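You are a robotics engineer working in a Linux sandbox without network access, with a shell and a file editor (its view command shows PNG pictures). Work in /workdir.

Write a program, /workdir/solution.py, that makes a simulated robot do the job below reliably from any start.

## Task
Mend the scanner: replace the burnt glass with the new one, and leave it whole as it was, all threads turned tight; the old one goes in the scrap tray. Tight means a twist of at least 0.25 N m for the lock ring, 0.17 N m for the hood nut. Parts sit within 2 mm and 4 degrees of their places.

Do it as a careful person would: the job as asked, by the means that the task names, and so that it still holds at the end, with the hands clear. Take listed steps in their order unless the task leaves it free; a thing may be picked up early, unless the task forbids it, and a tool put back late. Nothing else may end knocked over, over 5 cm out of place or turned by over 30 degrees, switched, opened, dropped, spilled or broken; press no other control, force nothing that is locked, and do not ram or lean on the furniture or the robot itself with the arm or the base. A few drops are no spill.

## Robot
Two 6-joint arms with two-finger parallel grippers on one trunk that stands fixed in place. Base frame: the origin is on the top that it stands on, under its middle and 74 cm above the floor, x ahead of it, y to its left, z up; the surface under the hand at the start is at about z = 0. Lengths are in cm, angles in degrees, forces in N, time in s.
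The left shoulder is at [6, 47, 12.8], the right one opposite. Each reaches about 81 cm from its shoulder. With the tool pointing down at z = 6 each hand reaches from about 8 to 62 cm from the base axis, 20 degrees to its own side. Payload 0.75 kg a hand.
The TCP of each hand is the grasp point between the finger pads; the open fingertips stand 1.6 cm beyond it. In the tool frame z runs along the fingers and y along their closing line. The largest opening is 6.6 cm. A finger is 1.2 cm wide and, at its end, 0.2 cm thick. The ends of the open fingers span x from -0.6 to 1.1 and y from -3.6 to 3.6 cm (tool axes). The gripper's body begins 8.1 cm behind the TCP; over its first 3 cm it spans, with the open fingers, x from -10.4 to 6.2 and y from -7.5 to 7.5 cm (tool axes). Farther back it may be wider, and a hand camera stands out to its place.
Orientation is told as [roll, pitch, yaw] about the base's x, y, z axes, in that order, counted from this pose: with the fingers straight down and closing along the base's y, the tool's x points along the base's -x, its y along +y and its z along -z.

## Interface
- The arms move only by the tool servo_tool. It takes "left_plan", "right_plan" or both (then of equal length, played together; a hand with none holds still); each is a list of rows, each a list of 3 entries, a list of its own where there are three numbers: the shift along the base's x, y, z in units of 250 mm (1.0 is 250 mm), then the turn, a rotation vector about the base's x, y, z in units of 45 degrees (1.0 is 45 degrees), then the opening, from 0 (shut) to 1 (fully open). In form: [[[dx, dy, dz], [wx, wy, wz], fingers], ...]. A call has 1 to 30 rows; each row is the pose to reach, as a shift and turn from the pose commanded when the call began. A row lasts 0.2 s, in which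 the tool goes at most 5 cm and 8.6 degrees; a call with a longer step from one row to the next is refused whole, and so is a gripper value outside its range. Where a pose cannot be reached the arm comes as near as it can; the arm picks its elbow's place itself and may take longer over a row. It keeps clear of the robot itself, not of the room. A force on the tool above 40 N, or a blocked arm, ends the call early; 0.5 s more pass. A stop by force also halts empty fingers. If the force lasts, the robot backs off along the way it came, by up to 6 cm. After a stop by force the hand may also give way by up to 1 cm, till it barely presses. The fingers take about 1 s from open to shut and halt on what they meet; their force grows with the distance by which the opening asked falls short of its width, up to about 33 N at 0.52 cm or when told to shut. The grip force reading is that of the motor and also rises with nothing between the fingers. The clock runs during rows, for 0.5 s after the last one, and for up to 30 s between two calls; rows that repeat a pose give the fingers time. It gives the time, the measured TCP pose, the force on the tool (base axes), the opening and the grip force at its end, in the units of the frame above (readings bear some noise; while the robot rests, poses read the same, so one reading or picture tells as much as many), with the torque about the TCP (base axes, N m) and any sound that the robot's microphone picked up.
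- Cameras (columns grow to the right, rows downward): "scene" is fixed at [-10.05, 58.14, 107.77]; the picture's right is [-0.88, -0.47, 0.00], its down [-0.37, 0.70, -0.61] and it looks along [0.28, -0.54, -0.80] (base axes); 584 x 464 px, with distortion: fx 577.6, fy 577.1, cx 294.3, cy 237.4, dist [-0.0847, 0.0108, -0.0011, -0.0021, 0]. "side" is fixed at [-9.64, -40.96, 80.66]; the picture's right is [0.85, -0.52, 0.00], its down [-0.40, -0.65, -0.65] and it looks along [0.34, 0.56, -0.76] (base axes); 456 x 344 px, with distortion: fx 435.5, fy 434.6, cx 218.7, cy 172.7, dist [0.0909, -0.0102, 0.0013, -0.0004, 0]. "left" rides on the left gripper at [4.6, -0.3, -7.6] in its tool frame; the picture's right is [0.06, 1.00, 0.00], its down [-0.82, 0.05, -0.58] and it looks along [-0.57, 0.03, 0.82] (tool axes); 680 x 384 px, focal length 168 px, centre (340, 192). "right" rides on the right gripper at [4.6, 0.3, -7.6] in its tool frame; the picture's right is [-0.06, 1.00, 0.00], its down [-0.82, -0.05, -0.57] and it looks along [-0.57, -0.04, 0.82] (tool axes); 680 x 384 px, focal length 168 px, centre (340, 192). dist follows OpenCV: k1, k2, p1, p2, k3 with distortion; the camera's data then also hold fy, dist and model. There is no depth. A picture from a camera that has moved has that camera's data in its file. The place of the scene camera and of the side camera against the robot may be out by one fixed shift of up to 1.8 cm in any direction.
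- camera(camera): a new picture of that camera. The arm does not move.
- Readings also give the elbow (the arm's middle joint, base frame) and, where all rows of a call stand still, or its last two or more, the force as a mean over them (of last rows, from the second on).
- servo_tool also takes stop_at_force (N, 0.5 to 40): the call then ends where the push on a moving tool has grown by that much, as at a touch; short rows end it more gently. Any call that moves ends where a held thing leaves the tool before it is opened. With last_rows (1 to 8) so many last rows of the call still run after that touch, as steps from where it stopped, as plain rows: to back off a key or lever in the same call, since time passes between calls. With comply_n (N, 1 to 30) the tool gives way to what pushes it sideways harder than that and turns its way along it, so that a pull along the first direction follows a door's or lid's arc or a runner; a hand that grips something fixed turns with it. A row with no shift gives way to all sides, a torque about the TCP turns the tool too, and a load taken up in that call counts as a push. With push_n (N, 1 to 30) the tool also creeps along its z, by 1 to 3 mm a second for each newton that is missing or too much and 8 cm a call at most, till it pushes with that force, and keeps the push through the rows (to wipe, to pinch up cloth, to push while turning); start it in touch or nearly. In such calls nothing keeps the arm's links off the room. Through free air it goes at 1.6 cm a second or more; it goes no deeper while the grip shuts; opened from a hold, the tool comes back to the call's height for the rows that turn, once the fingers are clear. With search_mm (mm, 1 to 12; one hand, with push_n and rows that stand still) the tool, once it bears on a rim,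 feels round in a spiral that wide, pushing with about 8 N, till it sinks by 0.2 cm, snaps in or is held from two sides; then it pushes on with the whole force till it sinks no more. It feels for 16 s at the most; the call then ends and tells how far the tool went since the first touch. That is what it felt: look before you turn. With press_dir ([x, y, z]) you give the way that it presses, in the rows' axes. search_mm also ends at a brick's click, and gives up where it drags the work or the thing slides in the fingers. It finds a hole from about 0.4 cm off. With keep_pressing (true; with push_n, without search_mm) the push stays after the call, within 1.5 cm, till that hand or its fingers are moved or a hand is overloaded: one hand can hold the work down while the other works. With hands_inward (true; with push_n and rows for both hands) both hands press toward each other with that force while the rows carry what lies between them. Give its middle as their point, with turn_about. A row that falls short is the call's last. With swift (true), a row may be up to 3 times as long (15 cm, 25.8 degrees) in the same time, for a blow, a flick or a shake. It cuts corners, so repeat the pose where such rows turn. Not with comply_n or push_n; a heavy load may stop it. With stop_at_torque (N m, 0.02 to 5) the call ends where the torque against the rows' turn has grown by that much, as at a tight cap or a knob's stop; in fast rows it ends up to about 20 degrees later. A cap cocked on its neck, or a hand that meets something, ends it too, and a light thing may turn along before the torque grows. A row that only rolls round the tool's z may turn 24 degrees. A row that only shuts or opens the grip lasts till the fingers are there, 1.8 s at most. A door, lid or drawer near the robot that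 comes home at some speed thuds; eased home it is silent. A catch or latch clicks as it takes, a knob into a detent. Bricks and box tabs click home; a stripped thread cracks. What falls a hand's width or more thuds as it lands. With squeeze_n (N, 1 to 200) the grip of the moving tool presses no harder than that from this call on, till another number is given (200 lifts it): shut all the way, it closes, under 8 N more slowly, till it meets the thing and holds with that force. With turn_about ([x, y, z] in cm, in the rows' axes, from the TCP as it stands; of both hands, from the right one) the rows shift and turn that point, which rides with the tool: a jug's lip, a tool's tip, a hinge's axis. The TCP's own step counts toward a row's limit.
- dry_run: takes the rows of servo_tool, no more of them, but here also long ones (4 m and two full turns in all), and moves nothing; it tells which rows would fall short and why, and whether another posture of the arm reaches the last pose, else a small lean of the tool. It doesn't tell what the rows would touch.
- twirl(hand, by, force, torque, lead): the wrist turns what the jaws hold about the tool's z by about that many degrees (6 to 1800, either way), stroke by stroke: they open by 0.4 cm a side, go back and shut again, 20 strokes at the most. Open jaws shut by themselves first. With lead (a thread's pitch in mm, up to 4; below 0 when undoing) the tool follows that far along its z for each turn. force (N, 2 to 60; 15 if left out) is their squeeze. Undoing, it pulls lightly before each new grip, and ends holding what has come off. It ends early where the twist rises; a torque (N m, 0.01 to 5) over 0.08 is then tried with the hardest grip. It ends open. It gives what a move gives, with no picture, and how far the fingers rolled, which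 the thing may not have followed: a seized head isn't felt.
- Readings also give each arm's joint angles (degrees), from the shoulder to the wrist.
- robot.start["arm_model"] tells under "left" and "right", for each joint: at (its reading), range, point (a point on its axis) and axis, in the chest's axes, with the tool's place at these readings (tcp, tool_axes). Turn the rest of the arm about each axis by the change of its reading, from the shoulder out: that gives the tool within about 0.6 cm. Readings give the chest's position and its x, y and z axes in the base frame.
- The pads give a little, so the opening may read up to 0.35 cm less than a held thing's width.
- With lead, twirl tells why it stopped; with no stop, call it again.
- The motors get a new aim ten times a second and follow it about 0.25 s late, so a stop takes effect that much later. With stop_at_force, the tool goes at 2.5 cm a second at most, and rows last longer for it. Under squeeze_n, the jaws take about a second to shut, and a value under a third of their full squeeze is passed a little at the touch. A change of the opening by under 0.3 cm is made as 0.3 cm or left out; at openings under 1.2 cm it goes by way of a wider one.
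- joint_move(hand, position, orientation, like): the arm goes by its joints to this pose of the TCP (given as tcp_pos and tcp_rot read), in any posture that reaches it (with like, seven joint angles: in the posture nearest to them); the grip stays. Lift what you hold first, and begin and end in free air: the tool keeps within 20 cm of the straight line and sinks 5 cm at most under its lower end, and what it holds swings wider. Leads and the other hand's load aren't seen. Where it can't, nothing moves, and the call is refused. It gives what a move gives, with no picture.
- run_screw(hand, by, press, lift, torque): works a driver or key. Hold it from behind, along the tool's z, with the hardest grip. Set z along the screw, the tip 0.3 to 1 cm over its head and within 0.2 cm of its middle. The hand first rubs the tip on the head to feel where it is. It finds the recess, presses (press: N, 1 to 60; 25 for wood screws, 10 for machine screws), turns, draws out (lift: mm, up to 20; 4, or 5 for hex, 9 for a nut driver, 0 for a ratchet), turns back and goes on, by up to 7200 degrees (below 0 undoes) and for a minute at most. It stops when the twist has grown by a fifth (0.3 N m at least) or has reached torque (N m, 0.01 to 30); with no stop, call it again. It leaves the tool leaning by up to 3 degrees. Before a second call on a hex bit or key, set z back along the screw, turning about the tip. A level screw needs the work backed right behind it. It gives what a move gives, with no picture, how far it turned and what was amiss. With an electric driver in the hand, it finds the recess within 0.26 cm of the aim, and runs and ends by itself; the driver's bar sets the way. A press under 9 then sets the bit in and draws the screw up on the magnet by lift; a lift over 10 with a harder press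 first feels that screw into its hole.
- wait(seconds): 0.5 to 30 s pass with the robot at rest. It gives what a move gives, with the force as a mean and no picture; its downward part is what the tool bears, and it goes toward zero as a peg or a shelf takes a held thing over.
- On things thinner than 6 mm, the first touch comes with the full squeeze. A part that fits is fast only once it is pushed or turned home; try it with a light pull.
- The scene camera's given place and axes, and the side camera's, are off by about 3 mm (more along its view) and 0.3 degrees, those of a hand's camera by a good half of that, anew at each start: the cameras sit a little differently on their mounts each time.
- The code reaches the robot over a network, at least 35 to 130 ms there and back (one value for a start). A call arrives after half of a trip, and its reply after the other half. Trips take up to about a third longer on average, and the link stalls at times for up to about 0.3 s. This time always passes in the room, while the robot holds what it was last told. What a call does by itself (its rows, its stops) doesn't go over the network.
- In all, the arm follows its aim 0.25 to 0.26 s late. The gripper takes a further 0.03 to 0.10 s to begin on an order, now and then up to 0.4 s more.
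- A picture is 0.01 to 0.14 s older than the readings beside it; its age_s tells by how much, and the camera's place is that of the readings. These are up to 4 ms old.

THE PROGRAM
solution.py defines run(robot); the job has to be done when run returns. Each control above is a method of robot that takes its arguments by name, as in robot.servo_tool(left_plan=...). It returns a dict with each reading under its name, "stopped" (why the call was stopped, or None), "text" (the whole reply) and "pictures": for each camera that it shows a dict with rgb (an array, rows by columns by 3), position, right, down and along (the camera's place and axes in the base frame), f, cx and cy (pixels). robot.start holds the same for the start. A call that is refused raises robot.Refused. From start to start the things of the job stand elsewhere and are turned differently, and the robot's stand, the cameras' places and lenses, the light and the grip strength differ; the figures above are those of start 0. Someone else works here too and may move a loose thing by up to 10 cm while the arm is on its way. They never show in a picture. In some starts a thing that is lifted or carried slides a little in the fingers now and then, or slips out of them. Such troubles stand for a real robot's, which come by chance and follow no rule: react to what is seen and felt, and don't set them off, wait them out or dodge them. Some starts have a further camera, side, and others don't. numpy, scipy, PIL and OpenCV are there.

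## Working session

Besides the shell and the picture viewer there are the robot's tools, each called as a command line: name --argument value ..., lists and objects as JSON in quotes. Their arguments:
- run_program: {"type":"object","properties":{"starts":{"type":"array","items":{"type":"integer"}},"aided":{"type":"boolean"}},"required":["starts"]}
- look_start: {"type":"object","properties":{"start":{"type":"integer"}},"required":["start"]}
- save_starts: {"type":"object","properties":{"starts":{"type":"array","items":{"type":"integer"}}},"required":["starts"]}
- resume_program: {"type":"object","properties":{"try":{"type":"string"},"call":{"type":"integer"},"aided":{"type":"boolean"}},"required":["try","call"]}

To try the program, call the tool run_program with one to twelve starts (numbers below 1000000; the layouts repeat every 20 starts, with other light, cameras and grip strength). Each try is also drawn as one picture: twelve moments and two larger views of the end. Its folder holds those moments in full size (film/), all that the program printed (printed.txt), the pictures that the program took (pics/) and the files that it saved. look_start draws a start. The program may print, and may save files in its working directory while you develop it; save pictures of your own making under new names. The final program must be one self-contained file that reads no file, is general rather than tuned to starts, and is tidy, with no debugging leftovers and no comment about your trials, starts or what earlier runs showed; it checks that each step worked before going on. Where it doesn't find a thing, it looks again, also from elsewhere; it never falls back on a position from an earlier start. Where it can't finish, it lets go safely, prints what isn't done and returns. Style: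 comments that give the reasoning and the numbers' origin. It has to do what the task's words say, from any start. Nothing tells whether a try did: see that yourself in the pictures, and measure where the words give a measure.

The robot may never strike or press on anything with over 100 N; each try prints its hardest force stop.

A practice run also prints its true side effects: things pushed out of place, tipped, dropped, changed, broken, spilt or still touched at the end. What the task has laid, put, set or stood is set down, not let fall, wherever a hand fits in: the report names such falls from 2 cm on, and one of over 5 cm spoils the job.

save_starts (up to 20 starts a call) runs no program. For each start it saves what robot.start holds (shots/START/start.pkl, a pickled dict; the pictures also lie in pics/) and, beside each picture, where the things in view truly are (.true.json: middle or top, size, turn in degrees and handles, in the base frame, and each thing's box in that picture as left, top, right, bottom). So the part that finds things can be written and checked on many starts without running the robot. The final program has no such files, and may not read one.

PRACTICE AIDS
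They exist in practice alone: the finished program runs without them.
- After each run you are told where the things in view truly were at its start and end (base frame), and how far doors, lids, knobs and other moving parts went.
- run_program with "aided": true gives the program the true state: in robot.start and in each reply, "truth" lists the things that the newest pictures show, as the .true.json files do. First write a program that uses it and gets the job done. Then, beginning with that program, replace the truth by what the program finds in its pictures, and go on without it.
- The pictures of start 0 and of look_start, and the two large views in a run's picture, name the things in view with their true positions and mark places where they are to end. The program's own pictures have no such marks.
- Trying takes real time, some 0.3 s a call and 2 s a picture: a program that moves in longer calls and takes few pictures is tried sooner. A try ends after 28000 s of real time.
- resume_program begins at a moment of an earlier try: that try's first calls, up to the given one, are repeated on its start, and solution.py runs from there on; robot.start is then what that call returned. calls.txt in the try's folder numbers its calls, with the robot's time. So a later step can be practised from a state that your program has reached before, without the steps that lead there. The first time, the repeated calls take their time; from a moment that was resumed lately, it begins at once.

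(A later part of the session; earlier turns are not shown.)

```bash
cd /workdir; cat src/d_survey.py src/e_parts.py
```

```text
class Survey:
    """A Kalman filter for the scanner's place and the errors of the joint readings.

    The scanner is screwed to the table and its black top is a sharp rectangle.  Each
    picture of it tells where the hand truly is; a fixed offset in each joint carries
    that over to other poses."""

    ARM = [1.0, 1.0, 1.0, 2.5, 2.5, 2.0, 0.2, 0.2, 0.2]          # spread of six offsets and the camera's turn
    DRIFT = np.array([0.03, 0.03, 0.03, 0.06, 0.06, 0.06, 0, 0, 0])   # play in the gears, from picture to picture

    def __init__(self):
        self.state = np.zeros(21)             # the scanner's x, y and yaw; the left arm; the right arm
        self.cov = np.diag(np.array([1.2, 1.2, 3.0] + 2 * self.ARM) ** 2)

    @staticmethod
    def span(side):
        return slice(3, 12) if side == "left" else slice(12, 21)

    def errors(self, side):
        return self.state[self.span(side)]

    def offsets(self, side):
        return self.errors(side)[:6]

    @property
    def axes(self):
        return spin(self.state[2])

    def place(self, points):
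        """Points of the scanner's frame in the base frame."""
        return np.asarray(points, float) @ self.axes.T + [*self.state[:2], 0.0]

    def aim(self, view, arm, state):
        """Set a view's camera pose, in the scanner's frame, for a state."""
        position, axes = arm.camera(state[self.span(arm.side)])
        back = spin(-state[2])
        view.position, view.axes = back @ (position - [*state[:2], 0.0]), back @ axes

    @staticmethod
    def plate_edges(view, solids):
        """The stretches of the top's four edges that a view (in the scanner's frame) shows."""
        hidden = view.hidden.copy()
        for solid in solids:
            view.cover(hidden, solid)
        hidden = cv2.dilate(hidden, np.ones((7, 7), np.uint8)).astype(np.float32)
        hidden[:4] = hidden[-4:] = hidden[:, :4] = hidden[:, -4:] = 1
        corners = box(PLATE_X, PLATE_Y, PLATE_Z)
        for a, b in zip(corners, np.roll(corners, -1, 0)):
            tangent = (b - a) / length(b - a)
            points = a + np.arange(0.3, length(b - a) - 0.29, 0.2)[:, None] * tangent
            beyond = (view.position - a) @ np.cross(tangent, UP)
            if beyond > 0:                    # seen from outside, the black ends at the plate's lower edge
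                points = points - PLATE_THICK * UP
            points = points[sample(hidden, view.project(points))[:, 0] == 0]
            if len(points) >= 8:
                yield points, -tangent

    def absorb(self, view, arm, state, points, targets, normals, noise):
        """The state, its covariance and the misfits once points have been seen on lines in a view."""
        def misfit(trial):
            self.aim(view, arm, trial)
            return ((targets - view.project(points)) * normals).sum(1)

        spread, units = noise, np.eye(len(state))
        for _ in range(4):
            error, slope = misfit(state), np.zeros((len(points), len(state)))
            for k in [0, 1, 2, *range(len(state))[self.span(arm.side)]]:
                slope[:, k] = (error - misfit(state + 1e-3 * units[k])) / 1e-3
            gain = self.cov @ slope.T @ np.linalg.inv(slope @ self.cov @ slope.T + np.diag(spread ** 2))
            state = self.state + gain @ (error + slope @ (state - self.state))
            error = misfit(state)
            spread = noise * np.sqrt(1 + (error / noise / 2) ** 4)       # a false edge loses its say
        cov = self.cov - gain @ slope @ self.cov
        return state, (cov + cov.T) / 2, error

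    def update(self, view, arm, solids, rough=None):
        """Correct the state from a hand's view, in which `solids` hide some of the plate.

        `rough` is the scanner's foot and axes as that view suggests, for a first picture.
        Gives the number of edges that agreed; the view gets its corrected pose."""
        span, state, agreed = self.span(arm.side), self.state, 0
        self.cov[span, span] += np.diag(self.DRIFT ** 2)
        solids = [(solid - self.place([0, 0, 0])) @ self.axes for solid in solids]
        if rough:
            corners = np.repeat(box(PLATE_X, PLATE_Y, PLATE_Z), 2, 0)
            targets = view.project(corners @ rough[1].T + rough[0])
            state = self.absorb(view, arm, state, corners, targets, np.tile(np.eye(2), (4, 1)), np.full(8, 3.0))[0]
        for reach in (9, 4, 2) if rough else (5, 2):
            self.aim(view, arm, state)
            seen = []
            for points, tangent in self.plate_edges(view, solids):
                pixels, normals = view.outward(points, tangent)
                edge = straight_edge(view, pixels, normals, reach)
                for end, offset in zip((0, -1), edge[0] if edge else ()):
                    # Blur makes the black look 0.2 pixels larger.
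                    seen.append((points[end], pixels[end] + (offset - 0.2) * normals[end], normals[end],
                                 np.hypot(0.3, 0.8 / np.sqrt(edge[1]))))
            if not seen:
                agreed = 0
                break
            points, targets, normals, noise = map(np.array, zip(*seen))
            state, cov, error = self.absorb(view, arm, state, points, targets, normals, noise)
            agreed = int((np.abs(error) < 2.5 * noise).reshape(-1, 2).all(1).sum())
        if agreed >= (3 if rough else 2):
            self.state, self.cov = state, cov
        view.position, view.axes = arm.camera(self.errors(arm.side))
        return agreed


# Middle and half width of each colour's hue.  Brass mirrors the green table, so its range is wide.
HUES = {"brass": (52.0, 27.0), "red": (5.0, 20.0), "blue": (214.0, 20.0)}


def ramp(value, low, high):
    return np.clip((value - low) / (high - low), 0, 1)


def paint(rgb, colour):
    """How much each pixel looks like a colour, from 0 to 1."""
    rgb = np.ascontiguousarray(rgb, np.float32)
    hue, saturation, value = np.moveaxis(cv2.cvtColor(rgb, cv2.COLOR_RGB2HSV), -1, 0)
    if colour in HUES:
        middle, width = HUES[colour]
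        return ramp(np.abs(wrap(hue - middle)), width + 6, width - 6) * ramp(saturation * value / (value + 8), 0.28, 0.45)
    # The table's green exceeds its red and blue by a fifth; the light's cast is under a twentieth.
    green = (rgb[..., 1] - (rgb[..., 0] + rgb[..., 2]) / 2) / (value + 8)
    table = ramp(green, 0.07, 0.13) * ramp(np.abs(hue - 120), 60, 45)
    if colour == "table":
        return table
    light = np.median(value[table > 0.9]) if (table > 0.9).any() else np.median(value)
    if colour == "black":
        return ramp(value / light, 0.62, 0.42) * ramp(green, 0.16, 0.10)
    if colour == "paper":
        return ramp(value / light, 1.05, 1.3) * ramp(green, 0.13, 0.07) * ramp(saturation, 0.35, 0.25)
    return ramp(green, 0.13, 0.07) * ramp(saturation, 0.35, 0.22) * ramp(value / light, 0.5, 0.75)   # silver


def rim(radius, z, y=0.0):
    return circle([0.0, y, z], radius, int(16 + 20 * radius))


def round_hull(points, flat, spacing):
    """Evenly spaced points round the convex outline that some points have when flattened, and its normals."""
    order = cv2.convexHull(flat.astype(np.float32), returnPoints=False)[:, 0]
    order = np.r_[order, order[0]]
    edges = np.diff(flat[order], axis=0)
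    run = np.r_[0, np.cumsum(np.linalg.norm(edges, axis=1))]
    at = np.arange(0, run[-1], min(spacing, run[-1] / 24))
    edges = edges[np.searchsorted(run, at, "right") - 1]
    return (np.stack([np.interp(at, run, column) for column in points[order].T], 1),
            np.c_[edges[:, 1], -edges[:, 0]] / np.linalg.norm(edges, axis=1)[:, None])


def hull_rim(points, spacing=0.3):
    return round_hull(points, points[:, :2], spacing)[0]


def depth_outside(pixels, others):
    """How far pixels lie outside of the convex outline of others (below 0: inside)."""
    hull = cv2.convexHull(others.astype(np.float32))[:, 0]
    edges = np.roll(hull, -1, 0) - hull
    normals = np.c_[edges[:, 1], -edges[:, 0]] / (np.linalg.norm(edges, axis=1)[:, None] + 1e-9)
    return (pixels @ normals.T - (hull * normals).sum(1)).max(1)


class Shape:
    """A part in its own frame, whose origin is the middle of its foot.

    It is made of convex bodies and has a bore, all given by their rims from the top down.
    The bore's wall shows its colour to some depth.  The fingers take the part by its waist, a height."""

    def __init__(self, colour, bodies, bore, depth, waist):
        self.colour, self.bodies, self.waist = colour, [np.vstack(rims) for rims in bodies], waist
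        self.bores = [[edge for edge in rims if abs(edge[0, 2] - rims[0][0, 2]) <= depth] for rims in (bore, bore[::-1])]
        self.points = np.vstack(self.bodies)
        self.height = self.points[:, 2].max()
        self.radius = self.points[self.points[:, 2] == self.height, 0].max()    # at its top, where it is gripped
        self.girth = self.points[:, 0].max()                                    # of its widest round body
        self.reach = np.linalg.norm(self.points[:, :2], axis=1).max()           # with the ears of a flange
        self.centre = self.points[:, 2].mean() * UP

    def bottom(self, axes):
        """The height of its lowest point over its foot."""
        return (self.points @ axes[2]).min()

    def bore(self, view, foot, axes):
        """The rims of the bore that count in a view, the nearest first."""
        return self.bores[0 if (view.position - foot) @ axes[:, 2] > self.waist else 1]

    def contour(self, view, foot, axes):
        """Points on the outline that a view shows, and its normals in the picture."""
        def flat(points):
            return view.project(points @ axes.T + foot)

        found = []
        for body in self.bodies:
            points, normals = round_hull(body, flat(body), 4.0)
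            seen = np.min([depth_outside(flat(points), flat(other)) for other in self.bodies], 0) > -0.1
            found.append((points[seen], normals[seen]))
        # Of the bore only the nearest narrow rim is sharp, where one sees past it and through the others.
        bore = self.bore(view, foot, axes)
        for edge in sorted(bore, key=lambda edge: edge[0, 0])[:1]:
            points, normals = round_hull(edge, flat(edge), 4.0)
            seen = np.max([depth_outside(flat(points), flat(other)) for other in bore], 0) < 0.1
            found.append((points[seen], -normals[seen]))
        return [np.vstack(column) for column in zip(*found)]

    def draw(self, view, foot, axes):
        """A mask of the pixels that have the part's colour."""
        mask, hole = np.zeros_like(view.hidden), np.full_like(view.hidden, any(self.bores))
        for body in self.bodies:
            view.cover(mask, body @ axes.T + foot)
        for edge in self.bore(view, foot, axes):
            hole &= view.cover(np.zeros_like(mask), edge @ axes.T + foot)
        return mask & ~hole

    def shift_in(self, view, foot, axes, reach):
        """The shift in pixels, up to reach, that lays the part's picture on its colour best, and how well."""
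        mask, colour = self.draw(view, foot, axes), view.paint(self.colour)
        halo = cv2.dilate(mask, np.ones((11, 11), np.uint8)) & ~mask
        free = view.hidden == 0
        if (mask * free).sum() < 30:
            return np.zeros(2), 0.0
        x, y, w, h = cv2.boundingRect(halo)

        def share(area):
            windows = [np.pad(np.float32(image), reach)[y:y + h + 2 * reach, x:x + w + 2 * reach] for image in (colour * free, free)]
            coloured, seen = (cv2.matchTemplate(window, np.float32(area[y:y + h, x:x + w]), cv2.TM_CCORR) for window in windows)
            return coloured / (seen + 0.1 * area.sum())

        _, best, _, where = cv2.minMaxLoc(share(mask) - share(halo))
        return np.array(where) - reach, best

    def overlap(self, view, foot, axes):
        """How well the part's picture and its colour agree in a view: their common area over their joint area."""
        mask, free = self.draw(view, foot, axes), view.hidden == 0
        colour = view.paint(self.colour) * cv2.dilate(mask, np.ones((21, 21), np.uint8)) * free
        return float((colour * mask).sum() / (np.maximum(colour, mask * free).sum() + 10))

    def edges(self, view, foot, axes, reach):
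        """Points of the outline, where a view shows them, their normals, and how far each is to be trusted."""
        points, normals = self.contour(view, foot, axes)
        pixels, colour = view.project(points @ axes.T + foot), view.paint(self.colour)
        if reach > 5:                         # too far to follow edges: shift the whole picture
            return points, pixels + self.shift_in(view, foot, axes, reach)[0], normals, np.ones(len(points))
        free = sample(np.float32(cv2.dilate(view.hidden, np.ones((5, 5), np.uint8))), pixels, outside=1)[:, 0] == 0
        if not free.any():
            return points[free], pixels[free], normals[free], np.zeros(0)
        points, pixels, normals = points[free], pixels[free], normals[free]
        offsets, inner, outer = profiles(view.rgb, pixels, normals, reach + 1)
        step = np.linalg.norm(outer - inner, axis=2)
        inside = profiles(colour, pixels - normals, normals, reach + 1)[1][..., 0]
        outside = profiles(colour, pixels + normals, normals, reach + 1)[2][..., 0]
        score = np.minimum(step / 25, 1) * inside * (1.25 - outside) * np.exp(-0.5 * (offsets / reach) ** 2)
        offset, _ = peaks(offsets, step, offsets[score.argmax(1)])
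        return points, pixels + offset[:, None] * normals, normals, np.minimum(score.max(1) / 0.6, 1)

    def fit(self, view, foot, axes, spread, search, frame=np.eye(3)):
        """Fit the pose to the outline in a view.  Gives foot, axes and a score for outline and colour, from 0 to 1.

        `spread` tells how far the guess may be off: three shifts of the waist and three turns
        about it, along the axes of `frame`.  In the picture it may be `search` pixels off."""
        waist, spread = foot + self.waist * axes[:, 2], np.array(spread, float)

        def pose(change):
            turned = rot(frame @ change[3:]) @ axes
            return waist + frame @ change[:3] - self.waist * turned[:, 2], turned

        def misfit(change):
            at, turned = pose(change)
            return ((targets - view.project(points @ turned.T + at)) * normals).sum(1)

        change = np.zeros(6)
        for reach in (search, 5, 3, 2, 1.5):
            points, targets, normals, trust = self.edges(view, *pose(change), reach)
            if len(trust) < 12:
                return foot, axes, 0.0
            for k in range(5):
                error = misfit(change)
                slope = np.stack([(error - misfit(change + 1e-3 * unit)) / 1e-3 for unit in np.eye(6)], 1)
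                agree = 1 / (1 + (error / (0.3 * reach)) ** 2) if k and reach <= 5 else 1.0
                # Neighbouring points err together, so each counts as good to 1.5 pixels only.
                weight = trust ** 2 * agree / 1.5 ** 2
                change += np.linalg.solve(slope.T @ (slope * weight[:, None]) + np.diag(spread ** -2),
                                          slope.T @ (error * weight) - change / spread ** 2)
        return *pose(change), float(np.mean(trust * (np.abs(error) < 1.0)) + self.overlap(view, *pose(change))) / 2

    def identify(self, views, middle):
        """Score, foot and axes of the pose that fits some views best, for a part that lies anyhow near a place."""
        def heat(view):
            size = view.focal[0] * self.girth / length(middle - view.position)
            blurred = cv2.GaussianBlur(view.paint(self.colour) * (view.hidden == 0), (0, 0), size)
            return sample(blurred, view.project(grid), outside=0)

        def rough(axes):
            return -sum(self.shift_in(view, middle - axes @ self.centre, axes, 12)[1] for view in views)

        def refined(axes):
            """The cameras' places disagree by some millimetres, so the views are fitted one by one, and averaged."""
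            foot = middle - axes @ self.centre
            for slack in (10.0, 4.0, 0.5):
                feet, turns, scores = zip(*(self.fit(view, foot, axes, [0.5] * 3 + [slack] * 3, 12) for view in views))
                foot, axes = np.mean(feet, 0), Rotation.from_matrix(turns).mean().as_matrix()
            return np.mean(scores), foot, axes

        grid = middle + np.stack(np.meshgrid(*[np.arange(-3, 3.1, 0.25)] * 3), -1).reshape(25, -1, 3)
        middle = grid.reshape(-1, 3)[sum(map(heat, views)).argmax()]
        rolls = range(0, 180, 15) if self.reach > 1.5 * self.girth else [0]
        turns = [spin(yaw) @ rot([0, tilt, 0]) @ spin(roll) for tilt in range(0, 181, 30)
                 for yaw in range(0, 360 if tilt % 180 else 1, 30) for roll in rolls[::3 if tilt % 180 else 1]]
        # Top and foot have much the same outline, so each good guess is also tried end for end.
        return max((refined(axes @ rot([0, flip, 0])) for axes in sorted(turns, key=rough)[:3] for flip in (0, 180)),
                   key=lambda fit: fit[0])


# Radii and heights were fitted to outlines in hand-camera pictures.
NUT = Shape("brass", [[rim(1.155, 2.8), rim(1.14, 1.8)], [rim(0.55, 1.8), rim(0.55, 0.0)]], [rim(0.29, 2.8), rim(0.29, 0.0)], 0.0, 2.3)
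GLASS = Shape("brass", [[rim(1.77, 1.5), rim(1.74, 0.0)]], [rim(1.31, z) for z in (1.5, 1.0, 0.5, 0.0)], 0.6, 0.75)
BURNT = Shape("brass", [GLASS.bodies], [], 0.0, 0.75)           # its pane is as brown as brass
SEAL = Shape("red", [[rim(2.06, 1.0), rim(2.06, 0.0)]], [rim(1.28, 1.0), rim(1.28, 0.7), rim(1.82, 0.0)], 1.0, 0.5)
RING = Shape("blue", [[rim(2.6, 2.5), rim(2.65, 0.0)]], [rim(1.42, 2.5), rim(1.42, 2.1), rim(2.27, 0.0)], 2.5, 1.25)
FLANGE = [hull_rim(np.vstack([rim(3.64, z), rim(1.21, z, STUD_Y), rim(1.21, z, -STUD_Y)])) for z in (0.0, 0.4)]
HOOD = Shape("silver", [FLANGE, [rim(3.2, 0.4), rim(3.25, 3.8), rim(2.1, 5.2)], [rim(2.1, 5.2), rim(2.03, 6.4)]],
             [rim(1.75, 6.4), rim(1.75, 5.2), rim(3.0, 0.0)], 1.5, 5.8)
```

```bash
cd /workdir; cat src/f_room.py; cat src/h_job.py
```

```text
GRID = 0.25
TABLE = np.stack(np.meshgrid(np.arange(-12, 72, GRID), np.arange(-52, 52, GRID), indexing="ij"), -1)


def plane(view, colour, z):
    """A colour's map over the table, were it all at one height."""
    return sample(colour, view.project(np.dstack([TABLE, np.full(TABLE.shape[:2], z)])), outside=0)[..., 0]


def match(view, probes, yaws=(0,), z=0.0, near=None, where=True):
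    """Score, foot and axes of the pose at which a pattern of coloured points fits a view best.

    A probe is a colour, a weight (below 0 where that colour must not be) and points."""
    rows, columns = TABLE.shape[:2]
    score, pad = np.zeros((len(yaws), rows, columns), np.float32), int(30 / GRID)
    for colour, weight, points in probes:
        seen = view.paint(colour) * (view.hidden == 0)
        for height in set(points[:, 2]):
            level = np.pad(plane(view, seen, z + height), pad) * np.float32(weight / len(points))
            for layer, yaw in zip(score, yaws):
                for i, j, _ in np.round(points[points[:, 2] == height] @ spin(yaw).T / GRID).astype(int) + pad:
                    layer += level[i:i + rows, j:j + columns]
    far = 0.0 if near is None else 0.015 * np.linalg.norm(TABLE - near[:2], axis=2)
    score = np.where(where, score, -1.0)
    k, i, j = np.unravel_index((score - far).argmax(), score.shape)
    return float(score[k, i, j]), np.r_[TABLE[i, j], z], spin(yaws[k])


def border(x, y, z):
    return hull_rim(box(x, y, z), 1.5)


def on_leaflet(across, up):
    """Points in the plane of the leaflet's face, whose top is 26.5 high and leans back by 14.7."""
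    return np.array([[z * 14.7 / 26.5, y, max(z, 0.0)] for y in across for z in up])


def blob_for(shape):
    """A part's colour however it lies.  It fills half of its disc then, which is weighted up."""
    middle = [0, 0, shape.height / 2]
    disc = np.vstack([circle(middle, share * shape.girth, count) for share, count in ((0.3, 6), (0.6, 12), (0.9, 18))])
    return [(shape.colour, 1.8, disc), (shape.colour, -1.8, circle(middle, shape.reach + 1.3))]


GLASS_PROBES = [("brass", 1.0, circle([0, 0, 1.5], 1.54)), ("brass", -1.0, circle([0, 0, 1.5], 2.57))]
SCANNER_PROBES = [("brass", 0.5, np.vstack([circle([0, y, 9.4], 0.75, 8) for y in (-STUD_Y, STUD_Y)])),
                  ("black", 0.5, border(PLATE_X - 0.5, PLATE_Y - 0.5, PLATE_Z)),
                  ("black", -0.5, border(PLATE_X + 1.0, PLATE_Y + 1.0, PLATE_Z))]
TRAY_PROBES = [("red", 1.0, np.vstack([border(6.1, 4.6, 2.6), border(3.5, 2.0, 0.4)])), ("red", -1.0, border(7.6, 6.1, 2.6))]
ALONG, RUNGS = np.arange(-20, 21, 4), np.arange(0.7, 26, 5)
LEAFLET_PROBES = [("paper", 1.0, np.vstack([on_leaflet(ALONG, RUNGS), on_leaflet(ALONG, [0.7]), on_leaflet([-20.3, 20.3], RUNGS)])),
                  ("paper", -0.7, np.vstack([on_leaflet(ALONG, [-1.5, 27.5]), on_leaflet([-22, 22], RUNGS)])),
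                  ("table", 0.3, on_leaflet(ALONG, [-2.0]))]


def column(*rings):
    """A convex body from rings (x, y, z, radius)."""
    return np.vstack([circle(ring[:3], ring[3], 12) for ring in rings])


class Thing:
    """Something in the room: convex bodies in its own frame, and its pose (None until it is found)."""

    def __init__(self, name, bodies, probes=None, yaws=(0,), sure=0.75, foot=None):
        self.name, self.bodies = name, bodies
        self.probes, self.yaws, self.sure = probes, yaws, sure   # how to look for it, and the score of a good match
        self.planes = [np.unique(ConvexHull(body[::1 + len(body) // 40]).equations.round(3), axis=0) for body in bodies]
        self.foot, self.axes, self.lost = foot, np.eye(3), foot is None

    def solids(self):
        return [body @ self.axes.T + self.foot for body in self.bodies]

    def top(self):
        return np.vstack(self.solids())[:, 2].max()

    def distance(self, points):
        """No more than the distance of each point from the thing."""
        local = (points - self.foot) @ self.axes
        return np.min([(local @ planes[:, :3].T + planes[:, 3]).max(-1) for planes in self.planes], 0)


class Part(Thing):
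    """A part of the scanner, and how it is handled."""

    def __init__(self, name, shape, seat, gates, grip, opening, squeeze, tight=None, twist=0.0, mounted=True):
        super().__init__(name, shape.bodies, GLASS_PROBES if shape is GLASS else None, sure=0.55)
        self.shape = shape
        self.seat = np.array(seat, float)     # where its foot comes to rest (on a thread: its start), in the scanner's frame
        self.gates = gates                    # the heights of what it has to pass on the way there
        self.grip, self.opening, self.squeeze = grip, opening, squeeze   # the TCP's height over its foot, and the fingers
        self.wide = min(opening + 1.0, FULL_OPEN)                        # an opening that takes it from any side
        self.tight, self.twist = tight, twist                            # a thread's end and the torque asked for
        self.mounted, self.lost = mounted, not mounted
        self.place = self.seat * [1, 1, 0] + (tight or seat[2]) * UP     # its foot while it is mounted
        self.dropped = False                  # whether it may lie anyhow
        self.decoys = []                      # places where something else had its colour
        self.grasp = None                     # the tool's heading against it and its lean, if it is not round

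    def middle(self):
        return self.foot + self.axes @ self.shape.centre

    def waist(self):
        return self.foot + self.shape.waist * self.axes[:, 2]


class Room:
    """What stands on the table, and where there is room."""

    def __init__(self, robot, survey):
        self.robot, self.survey = robot, survey
        self.scanner = Thing("scanner", [np.vstack([box(4.6, 10.4, 0), box(4.6, 8.8, PLATE_Z)])], SCANNER_PROBES, range(-90, 90, 5))
        self.posts = Thing("barrel and studs", [column((0, 0, 6, 2.3), (0, 0, 7.8, 2.3))]
                           + [column((0, y, 6, 0.3), (0, y, 7.5, 0.3)) for y in (-STUD_Y, STUD_Y)])
        self.tray = Thing("scrap tray", [np.vstack([box(6.5, 5.0, 0), box(6.5, 5.0, 2.6)])], TRAY_PROBES, range(-90, 90, 6))
        self.leaflet = Thing("leaflet", [np.vstack([on_leaflet([-21, 21], [0, 26.5]), box(9.7, 21, 0) + [9.7, 0, 0]])],
                             LEAFLET_PROBES, range(-44, 45, 2))
        # The robot's own mast leans back from its foot; each arm stands on a plate.
        bodies = [column((0, 0, 0, 5), (0, 0, 10, 5)), column((-1, 0, 10, 2.5), (-10, 0, 45, 2.5))]
        for side in ("left", "right"):
            x, y, _ = robot.start["arm_model"][side]["point"][1]
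            bodies += [column((x, y, 0, 11.5), (x, y, 2, 11.5)), column((x, y, 0, 7), (x, y, 16, 6))]
        self.body = Thing("robot", bodies, foot=np.zeros(3))
        # The scanner stands 40 cm from the wall behind it and 65 cm from the one to its right.
        self.walls = Thing("walls", [np.vstack([box(20, 150, z) + [60, 0, 0] for z in (-20, 150)]),
                                     np.vstack([box(150, 20, z) - [0, 85, 0] for z in (-20, 150)])])
        self.parts = []
        self.green = np.zeros(TABLE.shape[:2], bool)

    def things(self, *but):
        """All whose place is known.  What is mounted follows the survey."""
        if self.scanner.foot is not None:
            self.scanner.foot = self.posts.foot = self.walls.foot = self.survey.place([0, 0, 0])
            self.scanner.axes = self.posts.axes = self.survey.axes
            for part in self.parts:
                if part.mounted:
                    part.foot, part.axes = self.survey.place(part.place), self.survey.axes
        return [thing for thing in (self.scanner, self.posts, self.tray, self.leaflet, self.body, self.walls, *self.parts)
                if thing.foot is not None and thing not in but]

    def clearance(self, points, *but):
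        """The least distance of each set of points from all things."""
        return np.min([thing.distance(points).min(-1) for thing in self.things(*but)], 0)

    def bed(self, part, foot):
        """What a part lies on or in.  The fingers have to come close to that."""
        if self.on_seat(part, foot):
            return [self.scanner, self.posts] + [other for other in self.parts if other.mounted]
        return [self.scanner] if self.over_scanner(foot) else [self.tray] if self.in_tray(foot) else []

    def floor(self, point):
        return PLATE_Z if self.over_scanner(point, 0.5) and point[2] > 4 else 0.4 if self.in_tray(point) else 0.0

    def on_scanner(self):
        """All solids that stand on the scanner's top."""
        return [solid for thing in self.things() if self.over_scanner(thing.foot) for solid in thing.solids() if solid[:, 2].min() > 1]

    def over_scanner(self, point, margin=0.0):
        return bool((np.abs((point - self.survey.place([0, 0, 0])) @ self.survey.axes)[:2] - margin < [PLATE_X, PLATE_Y]).all())

    def on_seat(self, part, foot):
        return length((foot - self.survey.place(part.seat))[:2]) < 0.8 and foot[2] > PLATE_Z - 0.5

    def on_thread(self, part):
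        return part.mounted or self.on_seat(part, part.foot) and part.foot[2] < part.seat[2] + 0.3 and tilt_of(part.axes) < 6

    def fixed_views(self):
        for camera in ("scene", "side"):
            if camera in self.robot.start["pictures"]:
                yield View(self.robot.camera(camera=camera)["pictures"][camera])

    def note_table(self, view):
        self.green |= plane(view, view.paint("table"), 0.0) > 0.5

    def without(self, view, others):
        """A copy of a view in which some things count as hidden, with a margin for their doubtful places."""
        masked, mask = copy(view), np.zeros_like(view.hidden)
        for solid in [solid for other in others for solid in other.solids()]:
            view.cover(mask, solid)
        masked.hidden = cv2.dilate(mask, np.ones((9, 9), np.uint8)) | view.hidden
        return masked

    def doubles(self, part):
        """The things that have a part's colour.  The leaflet shows them all."""
        alike = {SEAL: [self.tray], HOOD: [self.body]}.get(part.shape, [])
        return [self.leaflet, *alike] + [other for other in self.things(part)
                                         if other in self.parts and other.shape.colour == part.shape.colour]

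    def spot(self, thing, view):
        """Score, foot and axes of a thing's best match in a view, away from all else that is known."""
        if thing in self.parts and thing.dropped:
            return self.spot_fallen(thing, view)
        others = () if thing in (self.scanner, self.leaflet) else self.things(thing, self.body, self.walls)
        return match(self.without(view, others), thing.probes, thing.yaws, near=thing.foot)

    def spot_fallen(self, part, view):
        """The same for a part that may lie anyhow, on the table or on the scanner."""
        fresh = cv2.distanceTransform(np.uint8(~self.green), cv2.DIST_L2, 3) * GRID < 7
        for decoy in part.decoys:
            fresh &= np.linalg.norm(TABLE - decoy[:2], axis=2) > 3
        off = np.abs((TABLE - self.survey.state[:2]) @ self.survey.axes[:2, :2])
        aloft = (off < [PLATE_X + 0.5, PLATE_Y + 0.5]).all(2)
        view = self.without(view, self.doubles(part))
        found = [match(view, blob_for(part.shape), z=PLATE_Z + 0.5, near=part.foot, where=fresh & aloft)]
        # What shows against the scanner's top lies on it, not behind it.
        view.cover(view.hidden, self.survey.place(box(PLATE_X, PLATE_Y, PLATE_Z)))
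        found.append(match(view, blob_for(part.shape), near=part.foot, where=fresh & ~aloft))
        return max(found, key=lambda found: found[0])

    def accept(self, thing, foot, axes):
        if thing is self.scanner:
            self.survey.state[:3] = *foot[:2], yaw_of(axes)
        elif thing in self.parts:             # a patch of colour does not tell how it is turned
            axes = spin(yaw_of(thing.axes))
        elif thing.foot is not None:          # all things look the same half a turn on
            axes = spin(yaw_of(thing.axes) + wrap(yaw_of(axes) - yaw_of(thing.axes), 180))
        thing.foot, thing.axes, thing.lost = foot, axes, False

    def in_tray(self, point):
        return bool((np.abs((point - self.tray.foot) @ self.tray.axes) < [6.0, 4.5, 2.5]).all())

    def free_places(self, part):
        """Feet of the places where the table was seen bare under and round a part."""
        bare = cv2.distanceTransform(self.green.astype(np.uint8), cv2.DIST_L2, 3) * GRID
        feet = TABLE[::6, ::6][bare[::6, ::6] > min(part.shape.reach, 4.0) + 1.0]
        return np.c_[feet, np.zeros(len(feet))]


class Job:
    """The steps of the leaflet, each tried again when it does not work out."""

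    TRIES = 8

    def __init__(self, robot):
        self.robot, self.survey = robot, Survey()
        self.room = Room(robot, self.survey)
        self.hands = [Hand(robot, side, self.room) for side in ("left", "right")]
        # Heights are the scanner's own.  Each grip keeps the fingertips just above what
        # the part sits in, and each opening leaves 0.7 cm or more on either side.
        self.nuts = [Part("hood nut", NUT, (0, y, 7.2), [7.5], 3.3, 3.8, 200, tight=6.6, twist=0.17) for y in (STUD_Y, -STUD_Y)]
        self.hood = Part("hood", HOOD, (0, 0, 6.2), [9.6, 7.5], 6.9, 6.0, 200)
        self.ring = Part("lock ring", RING, (0, 0, 7.4), [9.3, 7.8], 2.8, FULL_OPEN, 200, tight=7.1, twist=0.25)
        self.seal = Part("seal ring", SEAL, (0, 0, 8.3), [8.8], 1.85, 5.6, 10)
        self.burnt = Part("burnt glass", BURNT, (0, 0, 7.3), [7.8], 2.3, 5.2, 15)
        self.new = Part("new glass", GLASS, (0, 0, 7.3), [7.8], 2.3, 5.2, 15, mounted=False)
        self.room.parts = [*self.nuts, self.hood, self.ring, self.seal, self.burnt, self.new]

    # Looking about

    def nearest(self, point):
        """Both hands, the nearer one first; the left one if that makes no odds."""
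        return sorted(self.hands, key=lambda hand: length(hand.chain.shoulder - point) - (hand.side == "left"))

    def views(self, near=None):
        """Pictures from ever more places: above the last known one, the fixed cameras, then all round."""
        if near is not None:
            hand = self.nearest(near)[0]
            above = np.r_[near[:2] + 0.15 * (hand.chain.shoulder - near)[:2], 18.0]
            pose = hand.stance([(above, facing(hand.bearing(near) + turn)) for turn in range(-90, 91, 30)], 0.0, FULL_OPEN, least=2.0)
            if pose:
                self.use(hand).travel(*pose, FULL_OPEN)
                yield hand.see()
        self.stand_clear()
        yield from self.room.fixed_views()
        for turn, radius, height in ((45, 30, 31), (75, 30, 31), (10, 28, 31), (60, 38, 22), (30, 30, 20), (90, 30, 20)):
            for hand in self.hands:
                pose = hand.lookout(turn, radius, height)
                if height > 30 or not self.room.leaflet.lost and hand.stance([pose], 0.0, FULL_OPEN, least=3.0):
                    self.use(hand).travel(*pose)
                    yield hand.see()

    def find(self, *things):
        """Look for those of some things that are lost, until each has matched well."""
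        best = {thing: (0.0,) for thing in things if thing.lost}
        if not best:
            return
        for view in self.views(next(iter(best)).foot):
            self.room.note_table(view)
            for thing in [thing for thing in best if thing.lost]:
                found = self.room.spot(thing, view)
                best[thing] = max(best[thing], found, key=lambda found: found[0])
                if found[0] > thing.sure:
                    self.room.accept(thing, *found[1:])
            if not any(thing.lost for thing in best):
                return
        for thing in [thing for thing in best if thing.lost]:
            if best[thing][0] < 0.7 * thing.sure:
                raise Trouble(f"the {thing.name} is nowhere to be seen")
            self.room.accept(thing, *best[thing][1:])

    def locate(self, part):
        """Make sure that a part's place is known and, after a fall, how it lies."""
        self.find(part)
        if part.dropped:
            hand = next((hand for hand in self.nearest(part.foot) if len(hand.viewpoints(part.middle())) > 1), None)
            if hand is None:
                part.lost = True
                part.decoys.append(part.foot)
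                raise Trouble(f"neither hand can get a close look at the {part.name}")
            self.ready(hand).examine(part)
        self.room.things()

    def prepare(self):
        room = self.room
        for hand in self.hands:
            hand.look()
            if hand.pose()[0][2] < 30:        # back from the leaflet, and above it
                here = hand.pose()[0]
                hand.move(*hand.lookout(abs(hand.bearing(here)), min(length((here - hand.chain.shoulder)[:2]), 32.0)))
        self.find(room.scanner, room.leaflet, room.tray, self.new)
        self.stand_clear()
        for view in room.fixed_views():
            room.note_table(view)

    # Handling

    def use(self, hand):
        """Clear the way for a hand."""
        for other in self.hands:
            if other is not hand:
                other.rest()
        return hand

    def ready(self, hand):
        if not self.use(hand).surveyed:
            hand.take_bearings()
        return hand

    def choose(self, part, hands, ways):
        """The first of some hands that can take a part in the first of some ways, and its pose for that."""
        for way, hand in product(ways, hands):
            if hand.grasp(part, part.foot, part.axes, way):
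                self.ready(hand)
                self.room.things()            # taking bearings has refined the scanner's place
                if pose := hand.grasp(part, part.foot, part.axes, way):
                    return hand, pose
        return None, None

    def take(self, part):
        """Pick a part up anyhow."""
        hand, pose = self.choose(part, self.nearest(part.foot), (SQUARE, RIGHTING, LIFTING))
        if hand:
            hand.pick(part, pose)
            return hand
        part.dropped = not part.mounted       # it will be looked at afresh
        if not self.room.bed(part, part.foot):
            hand, pose = self.choose(part, self.nearest(part.foot), [PINCHING])
            if hand:
                hand.drag(part, pose)
        raise Trouble(f"the {part.name} is hard to get at")

    def fetch(self, part, goal, ways=(SQUARE,)):
        """Pick a part up with a hand that can bring it to a goal.

        Where that cannot be done at once, it is first turned up, or passed on by way of the table."""
        takers = [hand for hand in self.nearest(goal[0]) if hand.grasp(part, *goal)]
        if not takers:
            raise Trouble(f"neither hand can bring the {part.name} to its place")
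        for _ in range(5):                    # turning it up from its head takes two
            self.locate(part)
            hand, pose = self.choose(part, takers, ways)
            if hand:
                hand.pick(part, pose)
                return hand
            self.take(part).park(takers[0])
        raise Trouble(f"the {part.name} cannot be taken as it lies")

    def take_off(self, part):
        self.locate(part)
        if self.room.over_scanner(part.foot, part.shape.radius + 1.0):
            self.take(part).park()
            self.locate(part)

    def discard(self, part):
        tray = self.room.tray
        self.find(tray)
        self.locate(part)
        if not self.room.in_tray(part.middle()):
            self.fetch(part, (tray.foot + 0.4 * UP, np.eye(3)), (SQUARE, RIGHTING)).discard()
            self.locate(part)
        if not self.room.in_tray(part.middle()):
            raise Trouble(f"the {part.name} is not in the tray")

    def put_on(self, part):
        if part.mounted:                      # its thread has taken, but is not tight yet
            hand, pose = self.choose(part, self.nearest(part.foot), [SQUARE])
            if hand is None:
                raise Trouble(f"neither hand can get at the {part.name}")
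            hand.approach(part, pose, part.opening)
            return hand.tighten(part)
        hand = self.fetch(part, (self.survey.place(part.seat), self.survey.axes))
        hand.insert()
        if part.tight:
            hand.tighten(part)
        else:
            hand.leave_seated()

    def review(self, part):
        """Look into the tray once more, since someone else works here too."""
        view = next(self.views(part.foot))
        if part.shape.shift_in(view, part.foot, part.axes, 20)[1] < 0.4:
            part.lost = part.dropped = self.room.tray.lost = True
        self.discard(part)

    def stand_clear(self):
        for hand in self.hands:
            hand.rest()

    # The whole

    def works(self, step, *parts):
        """Whether a step goes through.  A fit that does not converge shows as a ValueError."""
        try:
            step(*parts)
        except (Trouble, self.robot.Refused, ValueError, cv2.error) as trouble:
            print(f"Setback: {trouble}")
            return False
        return True

    def recover(self):
        """Get both hands empty and clear, setting down what they hold.  Tells whether they are empty."""
        for hand in self.hands:
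            any(self.works(step) for step in [hand.recover] * 4 + [hand.abandon])
        return not any(hand.held for hand in self.hands)

    def attempt(self, step, *parts):
        """Whether a step can be done, in a few tries."""
        for _ in range(self.TRIES):
            if self.works(step, *parts):
                return True
            if not self.recover():
                break
        return False

    def steps(self):
        outer = [*self.nuts, self.hood, self.ring, self.seal]
        return ([("find the scanner, the tray and the new glass", self.prepare)]
                + [(f"take off the {part.name}", self.take_off, part) for part in outer]
                + [("put the burnt glass in the tray", self.discard, self.burnt)]
                + [(f"put on the {part.name}", self.put_on, part) for part in [self.new, *outer[::-1]]]
                + [("see that the burnt glass is still in the tray", self.review, self.burnt),
                   ("take the hands away", self.stand_clear)])


def mend(robot):
    job = Job(robot)
    steps = job.steps()
    while steps and job.attempt(*steps[0][1:]):
        steps.pop(0)
    if steps:
        job.works(job.stand_clear)
        print("Not done: " + "; ".join(step[0] for step in steps))
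    else:
        print("The scanner is mended.")
```

```bash
cd /workdir; sed -n 1,330p src/g_hand.py
```

```text
PITCH = 0.1                                   # both threads rise by a millimetre a turn
LEANS = (-52.0, 38.0)                         # farther, and the camera or the gripper's back nears the table
PAD = 0.35                                    # the middle of a fingertip, along the tool's x
SQUARE, RIGHTING, LIFTING, PINCHING = range(4)        # ways to take a part; see Hand.grasp


def gripper(opening):
    """Points on the outside of the gripper, in the tool frame: fingers, their rail, the camera and the wrist."""
    fingers = [[x, side * (opening / 2 + out), z] for side in (-1, 1)
               for out, z, span in ((0.2, TIP, (-0.2, 1.0)), (1.0, 0.0, (-0.8, 1.2)), (1.9, -2.0, (-1.5, 1.6)), (3.2, -4.0, (-2.2, 2.0)))
               for x in span]
    rail = [[x, y, z] for x in (-3, 4) for y in (-7.5, -3.5, 0, 3.5, 7.5) for z in (-6, -11)]
    body = [[x, y, z] for x, z in ((6.2, -8), (6.2, -14), (-7, -8), (-10.4, -8), (-12, -14)) for y in (-2.5, 2.5)]
    return np.vstack([fingers, rail, body, circle([0, 0, -21], 5, 8)])


def fingertip_height(tcp, axes):
    return tcp[2] + (FINGER[:2] @ axes[2]).min()


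class Rover(Arm):
    """An arm that sees, and finds its way between things."""

    def __init__(self, robot, side, room):
        super().__init__(robot, side, room.survey)
        self.room = room
        self.held = None                      # the part in the fingers,
        self.tip = self.hold = None           # its foot and axes in the tool frame,
        self.taken = None                     # and what they were when it last came to rest there
        self.surveyed = False
        self.edges = 0                        # how many edges of the scanner the last picture showed

    def measure(self, part, view, foot, turned, spread, search, frame=np.eye(3)):
        """Fit a part's pose to a view.  Seated parts come out 0.08 cm too far towards the camera's side."""
        bias = 0.08 * self.pose()[1][:, 0]
        foot, turned, found = part.shape.fit(view, foot + bias, turned, [*spread, 3.0], search, frame)
        return foot - bias, turned, found

    def see(self, margin=0.0):
        """A picture.  It corrects the pose of the load in the fingers, and of the hand over the scanner."""
        view = self.look()
        tcp, axes = self.pose()
        if self.held:
            self.see_load(view, tcp, axes)
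            for body in self.held.shape.bodies:
                view.cover(view.hidden, (body @ self.hold.T + self.tip) @ axes.T + tcp)
        self.edges = 0
        if self.surveyed and self.room.over_scanner(tcp, margin):
            self.edges = self.survey.update(view, self, self.room.on_scanner())
        return view

    def see_load(self, view, tcp, axes):
        """The pads fix the load but for sliding between them and tipping about their closing line.

        One picture tells depth and tilt poorly, so it is trusted with them only when the load has moved."""
        self.check_width(self.held)
        for moved, spread in ((False, [0.12, 0.05, 0.2, 0.5, 1.5]), (True, [0.5, 0.1, 0.5, 1.0, 8.0])):
            tip, hold = self.taken
            foot, turned, found = self.measure(self.held, view, tcp + axes @ tip, axes @ hold, spread, 15, axes)
            if found > 0.3:
                self.tip, self.hold = axes.T @ (foot - tcp), axes.T @ turned
                if moved:
                    self.taken = self.tip, self.hold
            if found > 0.6 and length(self.tip - tip) < 0.4:
                return
        if found <= 0.3:
            raise Trouble(f"the {self.held.name} does not show in the fingers")

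    def check_width(self, part):
        if not self.spans(part):
            raise Trouble(f"the fingers do not hold the {part.name}")

    def spans(self, part):
        """Whether the opening suits a part.  The pads give by up to 0.35 cm."""
        return -0.5 < self.width - 2 * part.shape.radius < 0.3

    def foot(self):
        tcp, axes = self.pose()
        return tcp + axes @ self.tip

    def outline(self, poses, opening):
        """Points on the gripper and its load at some poses."""
        points = gripper(max(opening, self.width * bool(self.held)))
        if self.held:
            points = np.vstack([points, self.held.shape.points[::5] @ self.hold.T + self.tip])
        return np.array([points @ axes.T + tcp for tcp, axes in poses])

    def elbow_clear(self, tcp, axes):
        """A folded arm leans back, towards the wall.  Its elbow stands out by 3 cm."""
        if self.polar(tcp - 20 * axes[:, 2])[1] > 32 or self.room.walls.foot is None:
            return True
        q = self.joints_for(tcp, axes)
        return q is not None and self.room.walls.distance(self.chain.elbow(q)) > 5.5

    def within_reach(self, tcp, axes):
        """A pose, drawn in or out as far as the arm's length and its elbow ask."""
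        outward = spin(self.bearing(tcp))[:, 0]
        for _ in range(12):
            if self.polar(tcp)[1] > 35 and not self.reaches(tcp, axes):
                tcp = tcp - outward
            elif not self.elbow_clear(tcp, axes):
                tcp = tcp + outward
            else:
                break
        return tcp, axes

    def strain(self, points):
        """How far points lie outside of the ring, 24 to 48 cm from the shoulder, in which the arm moves well."""
        return np.maximum(np.abs(np.linalg.norm((points - self.chain.shoulder)[:, :2], axis=1) - 36) - 12, 0)

    def near_itself(self, tcp):
        return self.polar(tcp)[1] < 25 or length(tcp[:2]) < 20

    def permitted(self, poses):
        """Near its own stand and mast, the robot has the last word on where the hand may go."""
        path = [self.joints_for(*pose) for pose in poses[::-1][::1 + len(poses) // 28][::-1]]
        if any(q is None for q in path):
            return False
        return "robot's body" not in self.robot.dry_run(**self.rows(path, [self.opening] * len(path)))["text"]

    def allowed(self, tcp, axes):
        """Whether the robot lets the hand be at a pose, asked by a way that keeps off the mast."""
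        if not self.near_itself(tcp):
            return True
        here = self.pose()
        aside = [self.unpolar(self.bearing(at), 28.0, 22.0) for at in (here[0], tcp)]
        stops = [here, (aside[0], here[1]), (aside[1], axes), self.within_reach(tcp + 10 * UP, axes), (tcp, axes)]
        return self.permitted([pose for leg in zip(stops, stops[1:]) for pose in self.line(*leg, 4.0)])

    def route(self, start, end, level, pull):
        """Poses from one to another, rising to a level and bowing towards the shoulder; or None."""
        stops = [self.within_reach(np.r_[at[:2], level], turned) if level > at[2] else (at, turned) for at, turned in (start, end)]
        if pull:
            half = self.line(*stops, 1.0)
            at, turned = half[len(half) // 2]
            stops.insert(1, self.within_reach(self.unpolar(*self.polar(at) * [1, 1 - pull, 1]), turned))
        if any(self.joints_for(*stop) is None for stop in stops):
            return None
        legs = [(a, b) for a, b in zip([start] + stops, stops + [end]) if length(a[0] - b[0]) + length(a[1] - b[1]) > 1e-6]
        return [start] + [pose for leg in legs for pose in self.line(*leg, 3.0)]

    def travel(self, tcp, axes, opening=None):
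        """Go to a pose in free air, by the lowest way that has room."""
        start, wide, ways = self.pose(), max(self.opening, opening or 0.0), []
        for level, pull in product((0, 8, 12, 16, 20, 30), (0.0, 0.25, -0.2, 0.5)):
            poses = self.route(start, (tcp, axes), level, pull)
            if poses is None:
                continue
            free = self.room.clearance(self.outline(poses, wide))
            run = np.r_[0, np.cumsum([length(b[0] - a[0]) for a, b in zip(poses, poses[1:])])]
            # The ends may lie close to things; from there on the gap has to grow to 2.5 cm.
            lack = np.max(np.minimum(2.5, np.minimum(free[0] + 0.3 * run, free[-1] + 0.3 * (run[-1] - run))) - free)
            if free.min() >= min(0.5, free[0], free[-1]) and all(self.elbow_clear(*pose) for pose in poses[3::2]):
                ways.append((lack + 0.01 * run[-1], poses[1:]))
                if lack < 0.05:
                    if self.go(ways.pop()[1], opening):
                        return
        if not any(self.go(poses, opening) for _, poses in sorted(ways, key=lambda way: way[0])):
            raise Trouble(f"the {self.side} hand finds no free way")

    def go(self, poses, opening):
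        """Follow some poses, unless the robot objects."""
        if any(self.near_itself(tcp) for tcp, _ in poses) and not self.permitted(poses):
            return False
        if poses:
            self.trace(poses, opening)
        return True

    def lookout(self, turn, radius=28.0, height=31.0):
        """A pose in front of the shoulder, turned towards the table's middle; by default above the leaflet."""
        heading = turn if self.side == "right" else -turn
        return self.unpolar(heading, radius, height), facing(heading)

    def rest(self):
        if length(self.pose()[0] - self.lookout(10)[0]) > 3:
            self.travel(*self.lookout(10))

    def stance(self, options, lift, opening, *but, least=0.5):
        """Of some poses, the one with the most room that the arm reaches, also higher up by `lift`; or None."""
        if not options:
            return None
        lifted = [(tcp + lift * UP, axes) for tcp, axes in options]
        free = np.minimum(*(self.room.clearance(self.outline(poses, opening), *but) for poses in (options, lifted)))
        merit = [min(gap, 2.5) - abs(self.roll_for(*pose)) / 200 - tilt_of(-pose[1]) / 20 for gap, pose in zip(free, options)]
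        for k in np.argsort(merit)[::-1]:
            if (free[k] > least and self.reaches(*options[k]) and self.reaches(*lifted[k])
                    and self.elbow_clear(*lifted[k]) and self.allowed(*options[k])):
                return options[k]
        return None

    def take_bearings(self):
        """Find the errors of this arm's joints from two good pictures of the scanner."""
        middle, good = self.survey.place([0, 0, 0]), 0
        end = min(self.survey.place([[0, -STUD_Y, 0], [0, STUD_Y, 0]]), key=lambda end: length(end - self.chain.shoulder))
        for share, height, turn in ((0.7, 18, 45), (0.7, 17, -45), (1.0, 17, 0), (0.5, 19, 70), (0.5, 19, -70), (1.1, 20, 20)):
            pose = self.within_reach(middle + share * (end - middle) + height * UP, facing(heading_of(middle - end) + turn))
            if not self.allowed(*pose):
                continue
            self.travel(*pose)
            if self.surveyed:
                self.see(margin=10.0)
            else:
                view = self.look()
                score, foot, axes = match(view, SCANNER_PROBES[1:], self.survey.state[2] + np.arange(-12, 13, 2), near=middle)
                self.edges = self.survey.update(view, self, self.room.on_scanner(), (foot, axes)) if score > 0.15 else 0
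            self.surveyed |= self.edges >= 3
            good += self.edges >= 3
            if good == 2:
                return
        self.surveyed = False
        raise Trouble(f"the {self.side} camera does not make out the scanner")

    def viewpoints(self, middle):
        """Up to three poses, as close as there is room for, that show a place from well apart."""
        chosen = []
        for height, back in ((6, 6), (9, 7), (8, 0), (13, 8), (13, 0), (18, 10)):
            options = [(middle + facing(yaw) @ [back, 0, -height], facing(yaw)) for yaw in range(0, 360, 30)]
            while len(chosen) < 3:
                options = [(tcp, axes) for tcp, axes in options
                           if all(length(tcp - at + (axes - turned) @ self.mount[0]) > 6 for at, turned in chosen)]
                pose = self.stance(options, 0.0, FULL_OPEN, least=2.0)
                if pose is None:
                    break
                chosen.append(pose)
        return sorted(chosen, key=lambda pose: self.roll_for(*pose))


class Hand(Rover):
    """An arm that takes, puts and screws parts."""

    # Taking

    def headings(self, part, foot, turned):
        """The headings at which the fingers may close on a part."""
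        if 12 < tilt_of(turned) < 168:        # across its axis
            return heading_of(turned[:, 2]) + np.array([0, 180])
        if part.grasp:
            return [yaw_of(turned) + part.grasp[0]]
        if self.room.on_seat(part, foot):     # along a diagonal, from the outside, the camera sees the most edges
            return [self.survey.state[2] + yaw for yaw in (-135, -45, 45, 135) if yaw * part.seat[1] <= 0]
        return range(0, 360, 15)

    @staticmethod
    def bite(part, foot, turned, yaw, lean):
        """The pose that has a part's waist between the fingertips."""
        axes, shape = facing(yaw, lean), part.shape
        waist = foot + shape.waist * turned[:, 2]
        if abs(lean) <= 10 and tilt_of(turned) < 12:    # a thread has to lie on the wrist's axis
            return waist - axes @ [0 if part.tight else PAD, 0, part.grip - shape.waist], axes
        across = (shape.points @ turned.T + foot - waist) @ axes[:, 1]
        tcp = waist - axes @ [PAD, -(across.min() + across.max()) / 2, TIP - 0.6]
        return tcp + max(foot[2] + shape.bottom(turned) + 0.15 - fingertip_height(tcp, axes), 0) * UP, axes

    def grasp(self, part, foot, turned, way=SQUARE):
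        """The best pose to take a part that is at a pose, or None.

        A SQUARE grip can put it on its seat.  A RIGHTING one leans towards its top, so that leaning
        back turns it up by as much as a right angle.  A LIFTING one can carry it elsewhere.
        A PINCHING one comes from any side that the opening allows, and is good for sliding it only."""
        options, yaws, opening = [], self.headings(part, foot, turned), part.opening
        if way == PINCHING:
            opening = part.wide
            yaws = [yaw for yaw in range(0, 360, 15) if np.ptp(part.shape.points @ turned.T @ spin(yaw)[:, 1]) < opening - 0.6]
        for yaw in yaws:
            along = lean_for(facing(yaw).T @ turned[:, 2])
            if way == SQUARE and tilt_of(turned) < 12:
                # Leaning makes the arm longer, which the tall hood may need.
                leans = [part.grasp[1]] if part.grasp else [0, -10, 10] if part.shape is HOOD else [0]
            elif way == RIGHTING and tilt_of(turned) >= 12:
                leans = LEANS if tilt_of(turned) >= 168 else [np.clip(-along, *LEANS)]
            else:
                leans = [0, -15, 15, -30, 30, -45] if way in (LIFTING, PINCHING) else []
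            options += [self.bite(part, foot, turned, yaw, lean) for lean in leans]
        if way == PINCHING:                   # the edge of the pads will do
            options = [(tcp + spin(yaw_of(axes)) @ [off, 0, 0], axes) for off in (0, -0.5, 0.5) for tcp, axes in options]
        return self.stance(options, self.lift_for(part, foot), opening, part, *self.room.bed(part, foot),
                           least=0.5 if way in (SQUARE, RIGHTING) else 0.15)

    def lift_for(self, part, foot):
        return max(part.gates[0] + 1.0 - foot[2], 2.0) if self.room.on_seat(part, foot) else 2.3

    def behold(self, part, view, spread, search):
        """Correct a loose part's pose from a view."""
        upright = tilt_of(part.axes) < 3
        tilt = 0.5 if upright and part.foot[2] < 1 else 2.0
        foot, turned, found = self.measure(part, view, part.foot, part.axes, [spread, spread, 0.2, tilt, tilt], search)
        if found < (0.55 if upright else 0.4):            # a standing part scores 0.7 or more, a lying one less
            part.lost = part.dropped = True
            raise Trouble(f"the {part.name} is not where it was")
        part.foot, part.axes = foot, turned

    def approach(self, part, pose, opening):
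        """Bring the open fingers round a part, to a pose that is corrected by what the camera sees."""
        (tcp, axes), waist, turned = pose, part.waist(), part.axes
        clear = part.top() - fingertip_height(tcp, axes)    # this much higher, the fingertips are level with its top

        def corrected():
            self.room.things()
            turn = spin(rotvec(part.axes @ turned.T)[2])
            return part.waist() + turn @ (pose[0] - waist), turn @ pose[1]

        self.travel(tcp + (clear + (1.5 if self.room.over_scanner(part.foot) else 3.5)) * UP, axes, opening)
        view = self.see()
        if part.mounted:
            self.room.things()
            if part.shape.shift_in(view, part.foot, part.axes, 8)[1] < 0.25:
                part.mounted, part.lost, part.dropped = False, True, True
                raise Trouble(f"the {part.name} does not show on the scanner")
        else:
            self.behold(part, view, 2.0, 45)
            if length(corrected()[0] - tcp) > 2.0:
                raise Trouble(f"the {part.name} has moved")
            tcp, axes = corrected()
            self.move(tcp + (clear + 0.8) * UP, axes, speed=1.5)
            self.settle(tcp + (clear + 0.8) * UP, axes, within=0.15)
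            self.behold(part, self.see(), 0.5, 12)
        tcp, axes = corrected()
        self.move(tcp, axes, speed=1.0)
        self.settle(tcp, axes, height=0.15)

    def pick(self, part, pose):
        """Take a part, undoing its thread if it is on one, and lift it clear."""
        self.approach(part, pose, part.opening)
        if part.tight and self.room.on_thread(part):
            self.unscrew(part)
        else:
            self.grip(0.0, squeeze_n=part.squeeze)
        self.check_width(part)
```

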